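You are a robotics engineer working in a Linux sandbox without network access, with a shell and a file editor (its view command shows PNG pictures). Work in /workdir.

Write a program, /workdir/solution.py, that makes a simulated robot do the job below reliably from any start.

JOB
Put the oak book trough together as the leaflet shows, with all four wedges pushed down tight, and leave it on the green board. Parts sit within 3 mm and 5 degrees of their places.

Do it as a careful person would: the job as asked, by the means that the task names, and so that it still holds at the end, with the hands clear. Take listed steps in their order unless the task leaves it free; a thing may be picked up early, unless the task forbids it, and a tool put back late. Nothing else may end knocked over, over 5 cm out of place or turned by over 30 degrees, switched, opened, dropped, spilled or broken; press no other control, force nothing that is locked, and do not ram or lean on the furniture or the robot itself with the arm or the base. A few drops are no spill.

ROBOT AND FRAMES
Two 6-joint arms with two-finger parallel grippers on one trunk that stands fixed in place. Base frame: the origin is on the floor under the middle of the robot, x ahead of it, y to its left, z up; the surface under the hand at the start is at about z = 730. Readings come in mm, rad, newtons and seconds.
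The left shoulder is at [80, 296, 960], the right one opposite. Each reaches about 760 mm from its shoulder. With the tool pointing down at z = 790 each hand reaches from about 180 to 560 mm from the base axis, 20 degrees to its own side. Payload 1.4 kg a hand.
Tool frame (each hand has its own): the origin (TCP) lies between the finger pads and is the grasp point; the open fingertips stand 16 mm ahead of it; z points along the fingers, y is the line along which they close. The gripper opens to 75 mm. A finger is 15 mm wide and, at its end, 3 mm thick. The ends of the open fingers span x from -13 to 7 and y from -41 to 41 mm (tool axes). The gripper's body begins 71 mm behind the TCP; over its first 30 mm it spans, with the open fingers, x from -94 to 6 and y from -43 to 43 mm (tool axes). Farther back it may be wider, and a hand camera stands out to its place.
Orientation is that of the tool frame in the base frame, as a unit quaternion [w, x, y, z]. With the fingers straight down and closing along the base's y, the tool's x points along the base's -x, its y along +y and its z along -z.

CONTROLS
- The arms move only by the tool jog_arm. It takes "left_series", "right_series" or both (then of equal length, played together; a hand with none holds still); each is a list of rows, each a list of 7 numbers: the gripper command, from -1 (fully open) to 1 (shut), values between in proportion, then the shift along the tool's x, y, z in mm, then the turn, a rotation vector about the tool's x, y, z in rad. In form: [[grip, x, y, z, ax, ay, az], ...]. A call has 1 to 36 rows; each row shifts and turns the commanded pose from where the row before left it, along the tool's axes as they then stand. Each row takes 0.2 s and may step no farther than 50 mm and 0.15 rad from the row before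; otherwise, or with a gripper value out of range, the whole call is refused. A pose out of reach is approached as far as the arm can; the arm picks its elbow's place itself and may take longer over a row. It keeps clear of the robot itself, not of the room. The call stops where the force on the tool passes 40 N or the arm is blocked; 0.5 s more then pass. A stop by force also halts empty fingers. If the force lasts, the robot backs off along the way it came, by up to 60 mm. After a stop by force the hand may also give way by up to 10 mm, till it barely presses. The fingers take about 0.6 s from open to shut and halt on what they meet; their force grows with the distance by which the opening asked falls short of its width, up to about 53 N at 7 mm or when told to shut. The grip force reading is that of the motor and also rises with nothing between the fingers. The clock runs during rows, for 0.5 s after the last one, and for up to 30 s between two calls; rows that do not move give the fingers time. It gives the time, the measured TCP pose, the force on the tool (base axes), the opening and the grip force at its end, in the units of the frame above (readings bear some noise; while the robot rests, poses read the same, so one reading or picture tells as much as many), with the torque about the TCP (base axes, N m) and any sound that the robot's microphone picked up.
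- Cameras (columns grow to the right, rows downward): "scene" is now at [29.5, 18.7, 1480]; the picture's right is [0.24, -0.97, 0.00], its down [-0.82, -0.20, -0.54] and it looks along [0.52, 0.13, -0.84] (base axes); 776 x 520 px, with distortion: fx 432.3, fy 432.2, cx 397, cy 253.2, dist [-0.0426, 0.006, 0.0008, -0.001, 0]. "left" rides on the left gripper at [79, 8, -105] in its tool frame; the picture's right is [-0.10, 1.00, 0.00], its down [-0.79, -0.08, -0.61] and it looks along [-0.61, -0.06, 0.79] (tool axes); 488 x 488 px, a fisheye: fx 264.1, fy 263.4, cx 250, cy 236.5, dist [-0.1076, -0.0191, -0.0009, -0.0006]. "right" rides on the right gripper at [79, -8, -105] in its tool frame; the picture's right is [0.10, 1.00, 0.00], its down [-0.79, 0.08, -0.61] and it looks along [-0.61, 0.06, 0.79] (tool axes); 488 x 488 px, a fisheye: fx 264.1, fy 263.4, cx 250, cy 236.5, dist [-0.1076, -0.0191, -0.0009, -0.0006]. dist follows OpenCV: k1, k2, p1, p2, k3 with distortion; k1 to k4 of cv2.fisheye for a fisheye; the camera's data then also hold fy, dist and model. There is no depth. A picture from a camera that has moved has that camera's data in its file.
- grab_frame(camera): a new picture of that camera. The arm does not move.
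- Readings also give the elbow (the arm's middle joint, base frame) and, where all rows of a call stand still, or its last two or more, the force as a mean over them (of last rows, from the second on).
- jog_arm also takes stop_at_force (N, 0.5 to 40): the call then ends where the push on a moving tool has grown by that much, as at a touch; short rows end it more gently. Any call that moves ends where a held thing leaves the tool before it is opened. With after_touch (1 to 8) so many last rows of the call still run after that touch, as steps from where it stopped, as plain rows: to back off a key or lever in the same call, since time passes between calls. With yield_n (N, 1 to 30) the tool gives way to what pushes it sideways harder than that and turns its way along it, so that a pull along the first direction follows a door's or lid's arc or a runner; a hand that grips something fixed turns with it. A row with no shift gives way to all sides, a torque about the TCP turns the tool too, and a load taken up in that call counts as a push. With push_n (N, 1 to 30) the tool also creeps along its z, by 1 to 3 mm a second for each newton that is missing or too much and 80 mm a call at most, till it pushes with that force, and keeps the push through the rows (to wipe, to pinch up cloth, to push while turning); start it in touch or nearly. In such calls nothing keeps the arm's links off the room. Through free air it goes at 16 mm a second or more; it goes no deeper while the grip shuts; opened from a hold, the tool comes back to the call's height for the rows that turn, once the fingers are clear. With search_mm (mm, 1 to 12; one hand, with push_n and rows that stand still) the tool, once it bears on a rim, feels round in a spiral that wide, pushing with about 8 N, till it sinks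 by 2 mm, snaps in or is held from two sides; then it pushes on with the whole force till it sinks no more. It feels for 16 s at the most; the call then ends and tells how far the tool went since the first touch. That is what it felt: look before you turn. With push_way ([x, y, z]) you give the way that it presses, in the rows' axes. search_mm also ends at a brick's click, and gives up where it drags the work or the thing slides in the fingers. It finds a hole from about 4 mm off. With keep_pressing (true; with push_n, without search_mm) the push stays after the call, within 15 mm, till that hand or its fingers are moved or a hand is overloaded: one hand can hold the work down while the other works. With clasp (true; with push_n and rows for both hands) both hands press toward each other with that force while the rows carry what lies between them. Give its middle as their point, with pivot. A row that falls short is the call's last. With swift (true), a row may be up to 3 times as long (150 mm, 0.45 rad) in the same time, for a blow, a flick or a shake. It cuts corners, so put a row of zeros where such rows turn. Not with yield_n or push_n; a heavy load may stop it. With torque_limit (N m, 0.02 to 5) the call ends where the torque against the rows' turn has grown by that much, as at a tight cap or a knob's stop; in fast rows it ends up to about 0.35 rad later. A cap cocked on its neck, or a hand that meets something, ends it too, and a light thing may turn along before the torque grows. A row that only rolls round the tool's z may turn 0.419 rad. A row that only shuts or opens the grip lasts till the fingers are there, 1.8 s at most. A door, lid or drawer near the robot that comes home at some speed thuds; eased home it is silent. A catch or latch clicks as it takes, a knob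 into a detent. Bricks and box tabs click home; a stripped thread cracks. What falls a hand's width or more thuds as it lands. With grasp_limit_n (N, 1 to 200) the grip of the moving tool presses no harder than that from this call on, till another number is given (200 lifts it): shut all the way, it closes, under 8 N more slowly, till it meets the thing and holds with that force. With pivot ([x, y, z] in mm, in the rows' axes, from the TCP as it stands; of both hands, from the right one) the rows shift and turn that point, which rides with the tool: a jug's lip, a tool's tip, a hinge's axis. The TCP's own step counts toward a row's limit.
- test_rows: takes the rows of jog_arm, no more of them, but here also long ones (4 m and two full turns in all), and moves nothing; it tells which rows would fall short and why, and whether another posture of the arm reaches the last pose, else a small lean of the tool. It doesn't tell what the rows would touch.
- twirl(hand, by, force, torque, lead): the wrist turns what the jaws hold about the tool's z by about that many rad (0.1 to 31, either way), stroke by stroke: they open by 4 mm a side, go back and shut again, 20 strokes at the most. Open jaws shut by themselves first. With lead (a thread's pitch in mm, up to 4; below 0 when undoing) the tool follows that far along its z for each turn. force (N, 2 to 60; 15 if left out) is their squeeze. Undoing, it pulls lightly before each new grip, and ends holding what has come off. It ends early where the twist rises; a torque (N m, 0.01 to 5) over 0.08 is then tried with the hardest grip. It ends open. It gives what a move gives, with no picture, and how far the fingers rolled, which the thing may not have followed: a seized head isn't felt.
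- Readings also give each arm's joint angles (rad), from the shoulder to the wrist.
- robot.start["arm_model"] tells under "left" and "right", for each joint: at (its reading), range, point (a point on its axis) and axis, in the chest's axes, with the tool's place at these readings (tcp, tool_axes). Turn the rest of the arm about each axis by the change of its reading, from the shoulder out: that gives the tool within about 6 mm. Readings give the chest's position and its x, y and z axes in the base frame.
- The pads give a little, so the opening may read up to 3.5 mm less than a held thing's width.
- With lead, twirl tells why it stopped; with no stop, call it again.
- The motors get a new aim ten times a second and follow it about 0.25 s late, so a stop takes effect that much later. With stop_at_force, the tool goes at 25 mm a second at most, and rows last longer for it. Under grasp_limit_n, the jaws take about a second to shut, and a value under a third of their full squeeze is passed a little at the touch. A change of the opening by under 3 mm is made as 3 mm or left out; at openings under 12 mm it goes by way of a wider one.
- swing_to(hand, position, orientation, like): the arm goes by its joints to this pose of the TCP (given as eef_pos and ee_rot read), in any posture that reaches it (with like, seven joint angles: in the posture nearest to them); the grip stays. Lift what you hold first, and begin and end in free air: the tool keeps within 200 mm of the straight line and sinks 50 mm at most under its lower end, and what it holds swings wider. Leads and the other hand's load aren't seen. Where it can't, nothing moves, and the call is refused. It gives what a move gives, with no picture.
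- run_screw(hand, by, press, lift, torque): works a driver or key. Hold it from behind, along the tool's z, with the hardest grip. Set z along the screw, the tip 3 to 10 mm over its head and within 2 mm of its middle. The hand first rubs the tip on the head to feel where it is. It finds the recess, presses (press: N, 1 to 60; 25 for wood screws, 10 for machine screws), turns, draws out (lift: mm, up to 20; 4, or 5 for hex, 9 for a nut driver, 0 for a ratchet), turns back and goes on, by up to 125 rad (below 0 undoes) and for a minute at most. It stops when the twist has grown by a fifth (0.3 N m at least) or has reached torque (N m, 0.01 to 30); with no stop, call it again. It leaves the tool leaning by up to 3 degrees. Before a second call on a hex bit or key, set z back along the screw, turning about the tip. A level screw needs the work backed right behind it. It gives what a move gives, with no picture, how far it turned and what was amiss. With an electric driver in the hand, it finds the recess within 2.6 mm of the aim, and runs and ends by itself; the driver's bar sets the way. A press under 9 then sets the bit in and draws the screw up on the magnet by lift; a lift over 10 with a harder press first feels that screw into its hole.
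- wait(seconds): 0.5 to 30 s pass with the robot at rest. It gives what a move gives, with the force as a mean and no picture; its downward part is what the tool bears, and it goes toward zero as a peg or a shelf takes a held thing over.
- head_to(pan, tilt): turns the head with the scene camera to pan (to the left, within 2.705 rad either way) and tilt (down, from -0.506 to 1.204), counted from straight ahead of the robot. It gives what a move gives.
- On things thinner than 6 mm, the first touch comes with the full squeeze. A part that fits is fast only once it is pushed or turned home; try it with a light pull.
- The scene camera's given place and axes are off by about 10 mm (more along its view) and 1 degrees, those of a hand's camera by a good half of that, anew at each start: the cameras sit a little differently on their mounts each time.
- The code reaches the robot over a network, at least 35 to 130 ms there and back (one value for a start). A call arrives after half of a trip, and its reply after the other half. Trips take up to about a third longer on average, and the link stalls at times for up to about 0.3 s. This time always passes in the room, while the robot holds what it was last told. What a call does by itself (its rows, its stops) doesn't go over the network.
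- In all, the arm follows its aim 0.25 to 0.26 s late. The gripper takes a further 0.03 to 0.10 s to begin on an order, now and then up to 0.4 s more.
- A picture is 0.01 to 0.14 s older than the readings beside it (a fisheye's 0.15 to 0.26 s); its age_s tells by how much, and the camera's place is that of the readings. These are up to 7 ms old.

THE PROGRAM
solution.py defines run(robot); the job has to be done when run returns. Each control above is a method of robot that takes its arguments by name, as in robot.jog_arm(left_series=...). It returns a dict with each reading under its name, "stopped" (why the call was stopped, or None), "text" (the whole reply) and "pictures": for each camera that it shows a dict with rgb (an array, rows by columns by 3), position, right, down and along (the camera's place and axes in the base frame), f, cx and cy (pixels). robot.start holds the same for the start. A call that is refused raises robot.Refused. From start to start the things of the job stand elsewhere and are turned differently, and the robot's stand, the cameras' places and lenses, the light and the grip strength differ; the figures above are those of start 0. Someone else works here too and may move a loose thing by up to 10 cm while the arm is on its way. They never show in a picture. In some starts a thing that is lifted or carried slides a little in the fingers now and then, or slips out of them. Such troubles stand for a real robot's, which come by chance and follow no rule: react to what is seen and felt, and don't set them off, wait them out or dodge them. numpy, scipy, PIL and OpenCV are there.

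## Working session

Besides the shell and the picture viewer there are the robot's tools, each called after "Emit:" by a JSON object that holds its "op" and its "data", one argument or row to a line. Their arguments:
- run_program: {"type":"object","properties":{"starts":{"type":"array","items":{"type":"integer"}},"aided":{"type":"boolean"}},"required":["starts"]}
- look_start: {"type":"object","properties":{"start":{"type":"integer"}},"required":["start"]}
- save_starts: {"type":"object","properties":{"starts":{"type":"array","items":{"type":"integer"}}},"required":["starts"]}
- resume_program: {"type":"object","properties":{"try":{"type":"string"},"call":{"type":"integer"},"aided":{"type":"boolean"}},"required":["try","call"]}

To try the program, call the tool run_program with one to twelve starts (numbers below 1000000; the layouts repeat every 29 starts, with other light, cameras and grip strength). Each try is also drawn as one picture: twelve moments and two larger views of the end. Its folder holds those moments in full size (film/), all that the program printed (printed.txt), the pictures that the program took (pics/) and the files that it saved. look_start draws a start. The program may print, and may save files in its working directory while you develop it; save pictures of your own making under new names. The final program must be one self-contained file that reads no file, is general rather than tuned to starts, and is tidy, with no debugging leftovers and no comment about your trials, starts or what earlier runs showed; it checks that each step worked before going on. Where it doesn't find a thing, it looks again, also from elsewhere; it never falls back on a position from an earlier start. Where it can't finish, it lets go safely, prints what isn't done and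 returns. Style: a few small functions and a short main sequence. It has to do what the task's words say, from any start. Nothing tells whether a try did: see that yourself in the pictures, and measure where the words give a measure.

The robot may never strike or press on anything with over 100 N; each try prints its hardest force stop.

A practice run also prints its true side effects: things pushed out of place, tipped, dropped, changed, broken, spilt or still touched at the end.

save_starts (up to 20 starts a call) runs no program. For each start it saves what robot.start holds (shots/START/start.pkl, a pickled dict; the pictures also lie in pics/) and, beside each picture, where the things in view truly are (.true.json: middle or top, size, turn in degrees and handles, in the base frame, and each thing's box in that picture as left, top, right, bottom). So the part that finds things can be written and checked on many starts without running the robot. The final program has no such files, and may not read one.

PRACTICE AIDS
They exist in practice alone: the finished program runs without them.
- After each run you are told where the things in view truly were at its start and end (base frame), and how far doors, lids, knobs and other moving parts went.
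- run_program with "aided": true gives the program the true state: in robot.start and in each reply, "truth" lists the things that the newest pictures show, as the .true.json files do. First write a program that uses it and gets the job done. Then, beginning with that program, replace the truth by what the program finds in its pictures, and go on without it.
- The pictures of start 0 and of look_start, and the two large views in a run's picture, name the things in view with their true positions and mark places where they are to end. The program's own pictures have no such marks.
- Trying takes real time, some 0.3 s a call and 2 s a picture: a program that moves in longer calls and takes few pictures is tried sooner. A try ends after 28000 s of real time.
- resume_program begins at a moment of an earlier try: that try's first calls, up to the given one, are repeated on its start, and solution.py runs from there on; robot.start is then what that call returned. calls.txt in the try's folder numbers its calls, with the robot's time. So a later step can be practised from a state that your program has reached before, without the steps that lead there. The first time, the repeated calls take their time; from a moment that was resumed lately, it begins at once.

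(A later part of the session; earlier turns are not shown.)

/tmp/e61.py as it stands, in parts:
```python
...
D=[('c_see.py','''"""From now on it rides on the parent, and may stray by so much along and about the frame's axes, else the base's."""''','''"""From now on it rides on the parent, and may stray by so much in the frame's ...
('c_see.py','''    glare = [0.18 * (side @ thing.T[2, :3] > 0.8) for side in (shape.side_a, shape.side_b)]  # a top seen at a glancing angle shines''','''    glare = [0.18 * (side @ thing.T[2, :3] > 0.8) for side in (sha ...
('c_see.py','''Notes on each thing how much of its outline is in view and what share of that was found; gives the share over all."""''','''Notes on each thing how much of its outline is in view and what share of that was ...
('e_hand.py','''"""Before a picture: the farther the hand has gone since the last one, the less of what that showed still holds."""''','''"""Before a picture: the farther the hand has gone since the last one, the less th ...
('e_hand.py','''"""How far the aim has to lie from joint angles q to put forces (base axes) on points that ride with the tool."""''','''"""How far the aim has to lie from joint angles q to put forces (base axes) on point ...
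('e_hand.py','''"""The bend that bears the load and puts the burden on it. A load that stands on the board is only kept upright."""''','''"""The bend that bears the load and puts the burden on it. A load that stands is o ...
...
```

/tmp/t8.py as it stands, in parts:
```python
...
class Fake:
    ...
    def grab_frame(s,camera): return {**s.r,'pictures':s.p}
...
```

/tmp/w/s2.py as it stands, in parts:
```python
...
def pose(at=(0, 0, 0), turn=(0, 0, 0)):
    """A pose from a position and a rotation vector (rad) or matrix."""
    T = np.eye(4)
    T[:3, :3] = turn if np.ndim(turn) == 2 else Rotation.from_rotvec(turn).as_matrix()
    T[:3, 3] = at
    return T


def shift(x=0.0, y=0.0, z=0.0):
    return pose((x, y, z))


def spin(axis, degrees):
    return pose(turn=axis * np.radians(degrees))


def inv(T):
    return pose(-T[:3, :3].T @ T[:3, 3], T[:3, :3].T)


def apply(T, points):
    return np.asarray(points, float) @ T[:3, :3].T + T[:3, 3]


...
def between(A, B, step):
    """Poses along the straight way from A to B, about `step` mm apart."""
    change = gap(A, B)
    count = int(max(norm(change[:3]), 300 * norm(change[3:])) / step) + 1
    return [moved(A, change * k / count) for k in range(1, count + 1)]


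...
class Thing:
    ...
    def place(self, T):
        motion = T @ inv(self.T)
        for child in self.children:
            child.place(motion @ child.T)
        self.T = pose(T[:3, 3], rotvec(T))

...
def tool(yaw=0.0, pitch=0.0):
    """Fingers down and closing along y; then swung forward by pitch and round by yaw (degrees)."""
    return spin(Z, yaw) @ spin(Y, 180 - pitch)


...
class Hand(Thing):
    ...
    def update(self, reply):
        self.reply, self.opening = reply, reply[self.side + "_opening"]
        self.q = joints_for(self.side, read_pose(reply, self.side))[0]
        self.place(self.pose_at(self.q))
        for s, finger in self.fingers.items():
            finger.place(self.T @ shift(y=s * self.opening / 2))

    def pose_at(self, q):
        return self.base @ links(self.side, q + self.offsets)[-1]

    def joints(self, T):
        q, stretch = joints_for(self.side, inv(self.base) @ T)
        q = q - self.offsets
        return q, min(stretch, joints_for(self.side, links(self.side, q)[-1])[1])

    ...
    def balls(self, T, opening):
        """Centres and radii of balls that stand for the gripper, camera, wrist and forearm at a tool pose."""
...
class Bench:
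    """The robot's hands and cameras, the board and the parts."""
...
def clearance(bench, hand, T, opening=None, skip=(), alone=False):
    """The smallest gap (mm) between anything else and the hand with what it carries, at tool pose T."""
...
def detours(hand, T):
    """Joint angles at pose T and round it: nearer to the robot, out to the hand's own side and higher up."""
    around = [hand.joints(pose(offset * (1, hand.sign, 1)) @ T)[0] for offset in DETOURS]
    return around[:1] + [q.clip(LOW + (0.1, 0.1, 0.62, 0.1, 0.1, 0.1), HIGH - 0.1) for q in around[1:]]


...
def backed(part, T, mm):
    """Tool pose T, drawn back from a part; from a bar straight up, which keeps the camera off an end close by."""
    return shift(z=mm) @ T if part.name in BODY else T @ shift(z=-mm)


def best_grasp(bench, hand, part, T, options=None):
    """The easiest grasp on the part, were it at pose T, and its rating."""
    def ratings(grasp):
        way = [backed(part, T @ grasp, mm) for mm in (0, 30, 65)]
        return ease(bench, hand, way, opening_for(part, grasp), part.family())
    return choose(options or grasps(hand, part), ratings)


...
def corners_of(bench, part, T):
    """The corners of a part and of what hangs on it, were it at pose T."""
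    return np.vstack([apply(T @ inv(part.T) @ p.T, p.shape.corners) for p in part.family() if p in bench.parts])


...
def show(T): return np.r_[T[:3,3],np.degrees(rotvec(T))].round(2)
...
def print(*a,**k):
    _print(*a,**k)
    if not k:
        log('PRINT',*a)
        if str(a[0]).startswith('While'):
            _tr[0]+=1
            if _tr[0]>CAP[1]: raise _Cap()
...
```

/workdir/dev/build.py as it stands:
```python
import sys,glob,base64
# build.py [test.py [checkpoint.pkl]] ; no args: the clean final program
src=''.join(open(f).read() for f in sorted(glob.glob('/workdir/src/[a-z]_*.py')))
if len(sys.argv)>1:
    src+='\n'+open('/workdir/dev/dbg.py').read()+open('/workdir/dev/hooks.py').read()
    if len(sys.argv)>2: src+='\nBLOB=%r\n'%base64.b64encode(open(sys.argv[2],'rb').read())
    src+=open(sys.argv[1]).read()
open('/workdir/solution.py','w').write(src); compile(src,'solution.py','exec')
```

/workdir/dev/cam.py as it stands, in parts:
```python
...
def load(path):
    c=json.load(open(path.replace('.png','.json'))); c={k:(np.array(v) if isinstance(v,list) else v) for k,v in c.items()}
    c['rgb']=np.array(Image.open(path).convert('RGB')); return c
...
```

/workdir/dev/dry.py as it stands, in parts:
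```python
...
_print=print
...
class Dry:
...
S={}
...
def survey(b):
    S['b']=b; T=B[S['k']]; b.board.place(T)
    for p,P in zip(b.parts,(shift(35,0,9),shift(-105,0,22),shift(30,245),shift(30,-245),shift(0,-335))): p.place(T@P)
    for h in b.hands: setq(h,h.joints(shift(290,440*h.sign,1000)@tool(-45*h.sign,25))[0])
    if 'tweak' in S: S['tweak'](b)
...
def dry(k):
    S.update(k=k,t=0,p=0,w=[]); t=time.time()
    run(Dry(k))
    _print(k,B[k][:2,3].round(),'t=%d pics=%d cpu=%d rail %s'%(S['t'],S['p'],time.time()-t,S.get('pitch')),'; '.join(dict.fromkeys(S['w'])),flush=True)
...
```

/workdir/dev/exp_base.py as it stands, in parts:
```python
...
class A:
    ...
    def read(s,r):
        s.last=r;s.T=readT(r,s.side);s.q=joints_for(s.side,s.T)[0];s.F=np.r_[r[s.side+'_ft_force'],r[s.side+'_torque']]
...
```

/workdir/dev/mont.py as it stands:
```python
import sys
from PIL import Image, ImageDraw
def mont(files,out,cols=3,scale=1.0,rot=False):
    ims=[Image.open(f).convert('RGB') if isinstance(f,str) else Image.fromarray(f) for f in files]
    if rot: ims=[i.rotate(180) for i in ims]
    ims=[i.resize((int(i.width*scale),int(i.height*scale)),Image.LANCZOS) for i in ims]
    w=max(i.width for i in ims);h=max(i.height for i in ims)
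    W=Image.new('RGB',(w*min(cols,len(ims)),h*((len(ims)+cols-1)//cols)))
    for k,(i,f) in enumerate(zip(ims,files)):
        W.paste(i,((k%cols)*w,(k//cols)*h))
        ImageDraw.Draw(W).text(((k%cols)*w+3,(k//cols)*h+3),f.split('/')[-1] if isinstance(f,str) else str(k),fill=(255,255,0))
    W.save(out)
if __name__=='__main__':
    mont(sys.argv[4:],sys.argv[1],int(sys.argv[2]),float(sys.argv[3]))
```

```bash
cd /workdir/runs && for s in 272 301 330 200 229; do echo == $s; grep -n -E "TIGHT|REPLY|TROUBLE|^   q " 050_start$s/log.txt | cut -c1-230 | head -12; done; echo; grep -v -E "best_grasp|look|aim|misfit|push|brace|tilt" 050_start272/log.txt | sed -n '1,200p' | grep -n -A22 "join rail"
```

```text
== 272
== 301
2:   TIGHT right 0.034 1 4 [-0.6   0.47  1.18  1.5   1.58 -0.59] _run_code/<module>/run/run/survey/glide/glide
80:TROUBLE the end has slid in the left hand <module>:74/run:2125/run:1961/assemble:1950/g:2120/g:2066/join:1690/g:2066/bring_together:1599/stand:1419/check_hold:1366
273:TROUBLE the end has slid in the left hand <module>:74/run:2125/run:1961/assemble:1950/g:2120/g:2066/join:1690/g:2066/bring_together:1599/stand:1419/check_hold:1366
== 330
268:   TIGHT right 0.038 3 6 [ 0.59  1.1   0.58  1.03  1.24 -0.58] g/g/join/g/release/glide/glide
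== 200
2:   TIGHT right 0.036 1 4 [-0.57  0.46  1.2   1.49  1.57 -0.56] _run_code/<module>/run/run/survey/glide/glide
== 229
88:TROUBLE the right hand cannot reach its place run:2125/run:1961/assemble:1950/g:2120/g:2066/join:1685/fetch:1487/g:2066/take:1323/come_near:1307/travel:1098
103:TROUBLE the right hand cannot reach its place run:2125/run:1961/assemble:1950/g:2120/g:2066/join:1685/fetch:1487/g:2066/take:1323/come_near:1307/travel:1098
121:TROUBLE the shelf lies otherwise than it did <module>:74/run:2125/run:1961/assemble:1950/g:2120/g:2066/join:1685/fetch:1487/g:2066/take:1323/come_near:1315
147:TROUBLE the shelf is not where it was <module>:74/run:2125/run:1961/assemble:1950/g:2120/g:2066/join:1685/fetch:1487/g:2066/take:1323/come_near:1318

75:join rail
76-take right hand rail
77-  choose come_near [ 429.23   81.17  836.   -111.85  111.44   27.89] 1.00 (0.0s)
78-lift right hand 25
79-take left hand end
80-  choose come_near [475.21 228.82 891.53   0.56 144.86   8.19] 1.00 (0.0s)
81-bring_together rail
82-  choose bring_together [520.03 225.77 740.     0.     0.   -19.74] 0.60 (1.1s)
83-  choose make_way  1.00 (0.0s)
84-  choose travel  0.45 (2.4s)
85-lift left hand 8
86-feed rail [-0.7  0. ] (0, 164.0, 0) 
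87-  FED rail True
88-press_home rail
89-release right hand
90-checkpoint 4 t= 452.6
91-fasten left hand rail
92-supply_wedge left hand rail
93-draw_wedge
94-take right hand wedge
95-  choose come_near [ 456.29 -288.06  834.09 -107.67  -95.04  -45.02] 1.00 (0.0s)
96-lift right hand 40
97-lay_by rail
```

```bash
cd /workdir/runs/049_start272 && python3 - <<'E'
import glob,json,numpy as np,cv2
fs=sorted(glob.glob('pics/*.json'),key=lambda f:int(f.split('/')[1].split('_')[0]))
for f in fs:
    n=int(f.split('/')[1].split('_')[0])
    if 325<=n<=480 or 545<=n<=600:
        j=json.load(open(f)); print(f[5:-5],np.round(j['position']),np.round(j['along'],2),j.get('time_s',''))
E
```

```text
329_left [539. 321. 841.] [-0.02 -0.99 -0.11] 
335_left [539. 321. 841.] [-0.02 -0.99 -0.12] 
341_left [538. 322. 840.] [-0.02 -0.99 -0.12] 
346_left [534. 355. 868.] [-0.01 -0.99 -0.13] 
349_left [539. 365. 891.] [-0.05 -0.99 -0.16] 
352_left [544. 338. 860.] [-0.05 -0.98 -0.19] 
355_left [542. 320. 842.] [-0.05 -0.98 -0.19] 
359_left [542. 320. 840.] [-0.05 -0.98 -0.19] 
362_left [542. 320. 839.] [-0.05 -0.98 -0.19] 
365_left [542. 320. 838.] [-0.05 -0.98 -0.19] 
370_left [539. 350. 868.] [-0.05 -0.98 -0.19] 
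373_right [434. -41. 888.] [-0.1   0.9  -0.43] 
377_right [439. -41. 857.] [-0.09  0.9  -0.43] 
381_right [438. -40. 829.] [-0.09  0.9  -0.43] 
384_right [437. -41. 847.] [-0.1   0.9  -0.43] 
391_right [436. -42. 839.] [-0.09  0.9  -0.43] 
394_right [435. -43. 830.] [-0.09  0.9  -0.43] 
398_right [436. -43. 869.] [-0.09  0.9  -0.43] 
400_scene [  26.    8. 1475.] [ 0.48  0.06 -0.88] 
403_right [431. -44. 896.] [-0.1   0.9  -0.43] 
408_right [436. -44. 857.] [-0.08  0.9  -0.43] 
416_right [435. -44. 829.] [-0.08  0.9  -0.43] 
419_right [436. -44. 848.] [-0.08  0.9  -0.43] 
426_right [434. -45. 838.] [-0.08  0.9  -0.43] 
429_right [432. -47. 829.] [-0.08  0.9  -0.43] 
433_right [432. -48. 868.] [-0.08  0.9  -0.43] 
435_scene [  26.    8. 1475.] [ 0.48  0.06 -0.88] 
438_right [429. -47. 896.] [-0.1   0.9  -0.43] 
442_right [433. -46. 855.] [-0.09  0.9  -0.42] 
446_right [432. -46. 828.] [-0.09  0.9  -0.42] 
449_right [432. -48. 846.] [-0.09  0.9  -0.43] 
466_right [429. -50. 835.] [-0.09  0.9  -0.43] 
469_right [428. -51. 829.] [-0.09  0.9  -0.43] 
473_right [428. -52. 867.] [-0.1   0.9  -0.43] 
475_scene [  26.    8. 1475.] [ 0.48  0.06 -0.88] 
478_right [424. -53. 896.] [-0.1   0.9  -0.42] 
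547_right [421. -53. 908.] [-0.1   0.92 -0.37] 
556_right [426. -56. 856.] [-0.08  0.92 -0.39] 
566_right [428. -55. 832.] [-0.08  0.91 -0.4 ] 
569_right [429. -55. 856.] [-0.08  0.92 -0.39] 
572_left [387. 158. 964.] [ 0.96 -0.01 -0.29] 
576_left [385. 159. 931.] [ 0.95 -0.01 -0.31] 
581_left [404. 164. 902.] [ 0.95  0.   -0.3 ] 
583_left [417. 165. 880.] [ 0.95  0.01 -0.3 ] 
587_left [422. 163. 886.] [ 0.96  0.   -0.29] 
589_left [399. 216. 885.] [ 0.89 -0.34 -0.3 ] 
592_left [399. 215. 880.] [ 0.88 -0.35 -0.3 ] 
594_right [ 470. -173.  880.] [ 0.24  0.93 -0.28] 
595_left [399. 215. 880.] [ 0.88 -0.36 -0.3 ] 
596_scene [  26.    8. 1475.] [ 0.48  0.06 -0.88] 
```

```bash
cd /workdir && cat > solution.py <<'E'
def run(robot):
    print(robot.start["text"])
    print(robot.start["stopped"])
    robot.grab_frame(camera="scene")
    robot.grab_frame(camera="left")
    robot.grab_frame(camera="right")
E
```

```text
(no output)
```

Emit:
{"op": "resume_program", "data": {
  "try": "049_start272",
  "call": 349
}}

```text
start 272: the program ran to its end; ended at 495 s after 3 calls; force stops 0; side effects: trough rail is still touched; picture: runs/051_start272/film.png
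truly, at the start (base frame, mm): green board top [530.0, 100.0, 740.0], turned -90.0 degrees; trough shelf middle [565.0, 100.0, 749.0], turned -90.0 degrees; trough rail middle [425.0, 100.0, 762.0], turned -90.0 degrees; trough end middle [560.0, 345.0, 808.0], turned -90.0 degrees; dark wedge middle [470.0, -235.0, 777.0], turned -90.0 degrees; dark wedge middle [510.0, -235.0, 777.0], turned -90.0 degrees; trough end middle [560.0, -145.0, 808.0], turned -90.0 degrees; dark wedge middle [550.0, -235.0, 777.0], turned -90.0 degrees; dark wedge middle [590.0, -235.0, 777.0], turned -90.0 degrees; book trough parts board middle [530.0, 100.0, 735.0], turned -90.0 degrees; wedge block middle [530.0, -235.0, 755.0], turned -90.0 degrees; turned knob middle [675.0, -562.0, 923.0], turned -90.0 degrees; split spindle middle [664.0, -485.0, 812.0], turned -90.0 degrees
truly, at the end (base frame, mm): green board top [530.0, 100.0, 740.0], turned -90.0 degrees; trough shelf middle [538.0, 55.0, 767.0], turned -88.0 degrees; trough rail middle [423.0, 99.0, 779.0], turned -90.0 degrees; trough end middle [555.0, 171.0, 809.0], turned -88.0 degrees; dark wedge middle [533.0, 189.0, 777.0], turned 92.0 degrees; trough end middle [560.0, -145.0, 808.0], turned -90.0 degrees; book trough parts board middle [530.0, 100.0, 735.0], turned -90.0 degrees; wedge block middle [477.0, -241.0, 755.0], turned -98.0 degrees; book trough leaflet middle [860.0, 9.0, 863.0], turned -84.0 degrees
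time_s: 495.0
left_eef_pos: [501.1, 172.9, 906.0]
left_ee_rot: [0.231, 0.176, 0.956, 0.037]
left_ft_force: [6.8, -1.2, 1.3]
left_torque: [0.01, 0.07, -0.07]
left_opening: 27.7
left_finger_force: 0.0
left_joint angles: [0.337, 0.501, 0.0, 1.517, 0.672, 1.712, -0.058]
left_elbow: [198.9, 251.1, 1191.0]
left hand out of reach, approached as far as the arm can: row 19 (row 19: the arm would meet the other arm; short by 7.0 mm and 0.105 rad)
right_eef_pos: [425.1, 76.9, 789.7]
right_ee_rot: [-0.156, 0.697, -0.678, -0.173]
right_ft_force: [4.0, 2.0, -2.8]
right_torque: [-0.02, -0.02, 0.02]
right_opening: 17.5
right_finger_force: 54.1
right_joint angles: [0.745, 0.984, 0.0, 1.14, 0.709, 1.211, -0.796]
right_elbow: [235.9, -136.9, 1106.1]
left joints allow a turn about the tool's z of: [0.0, -1.571]
chest position: [0.1, 0.2, 960.0]
chest axes: [[1.0, 0.0, 0.0], [0.0, 1.0, 0.0], [0.0, 0.0, 1.0]]
head pan, tilt: [0.119, 1.07]
None
```

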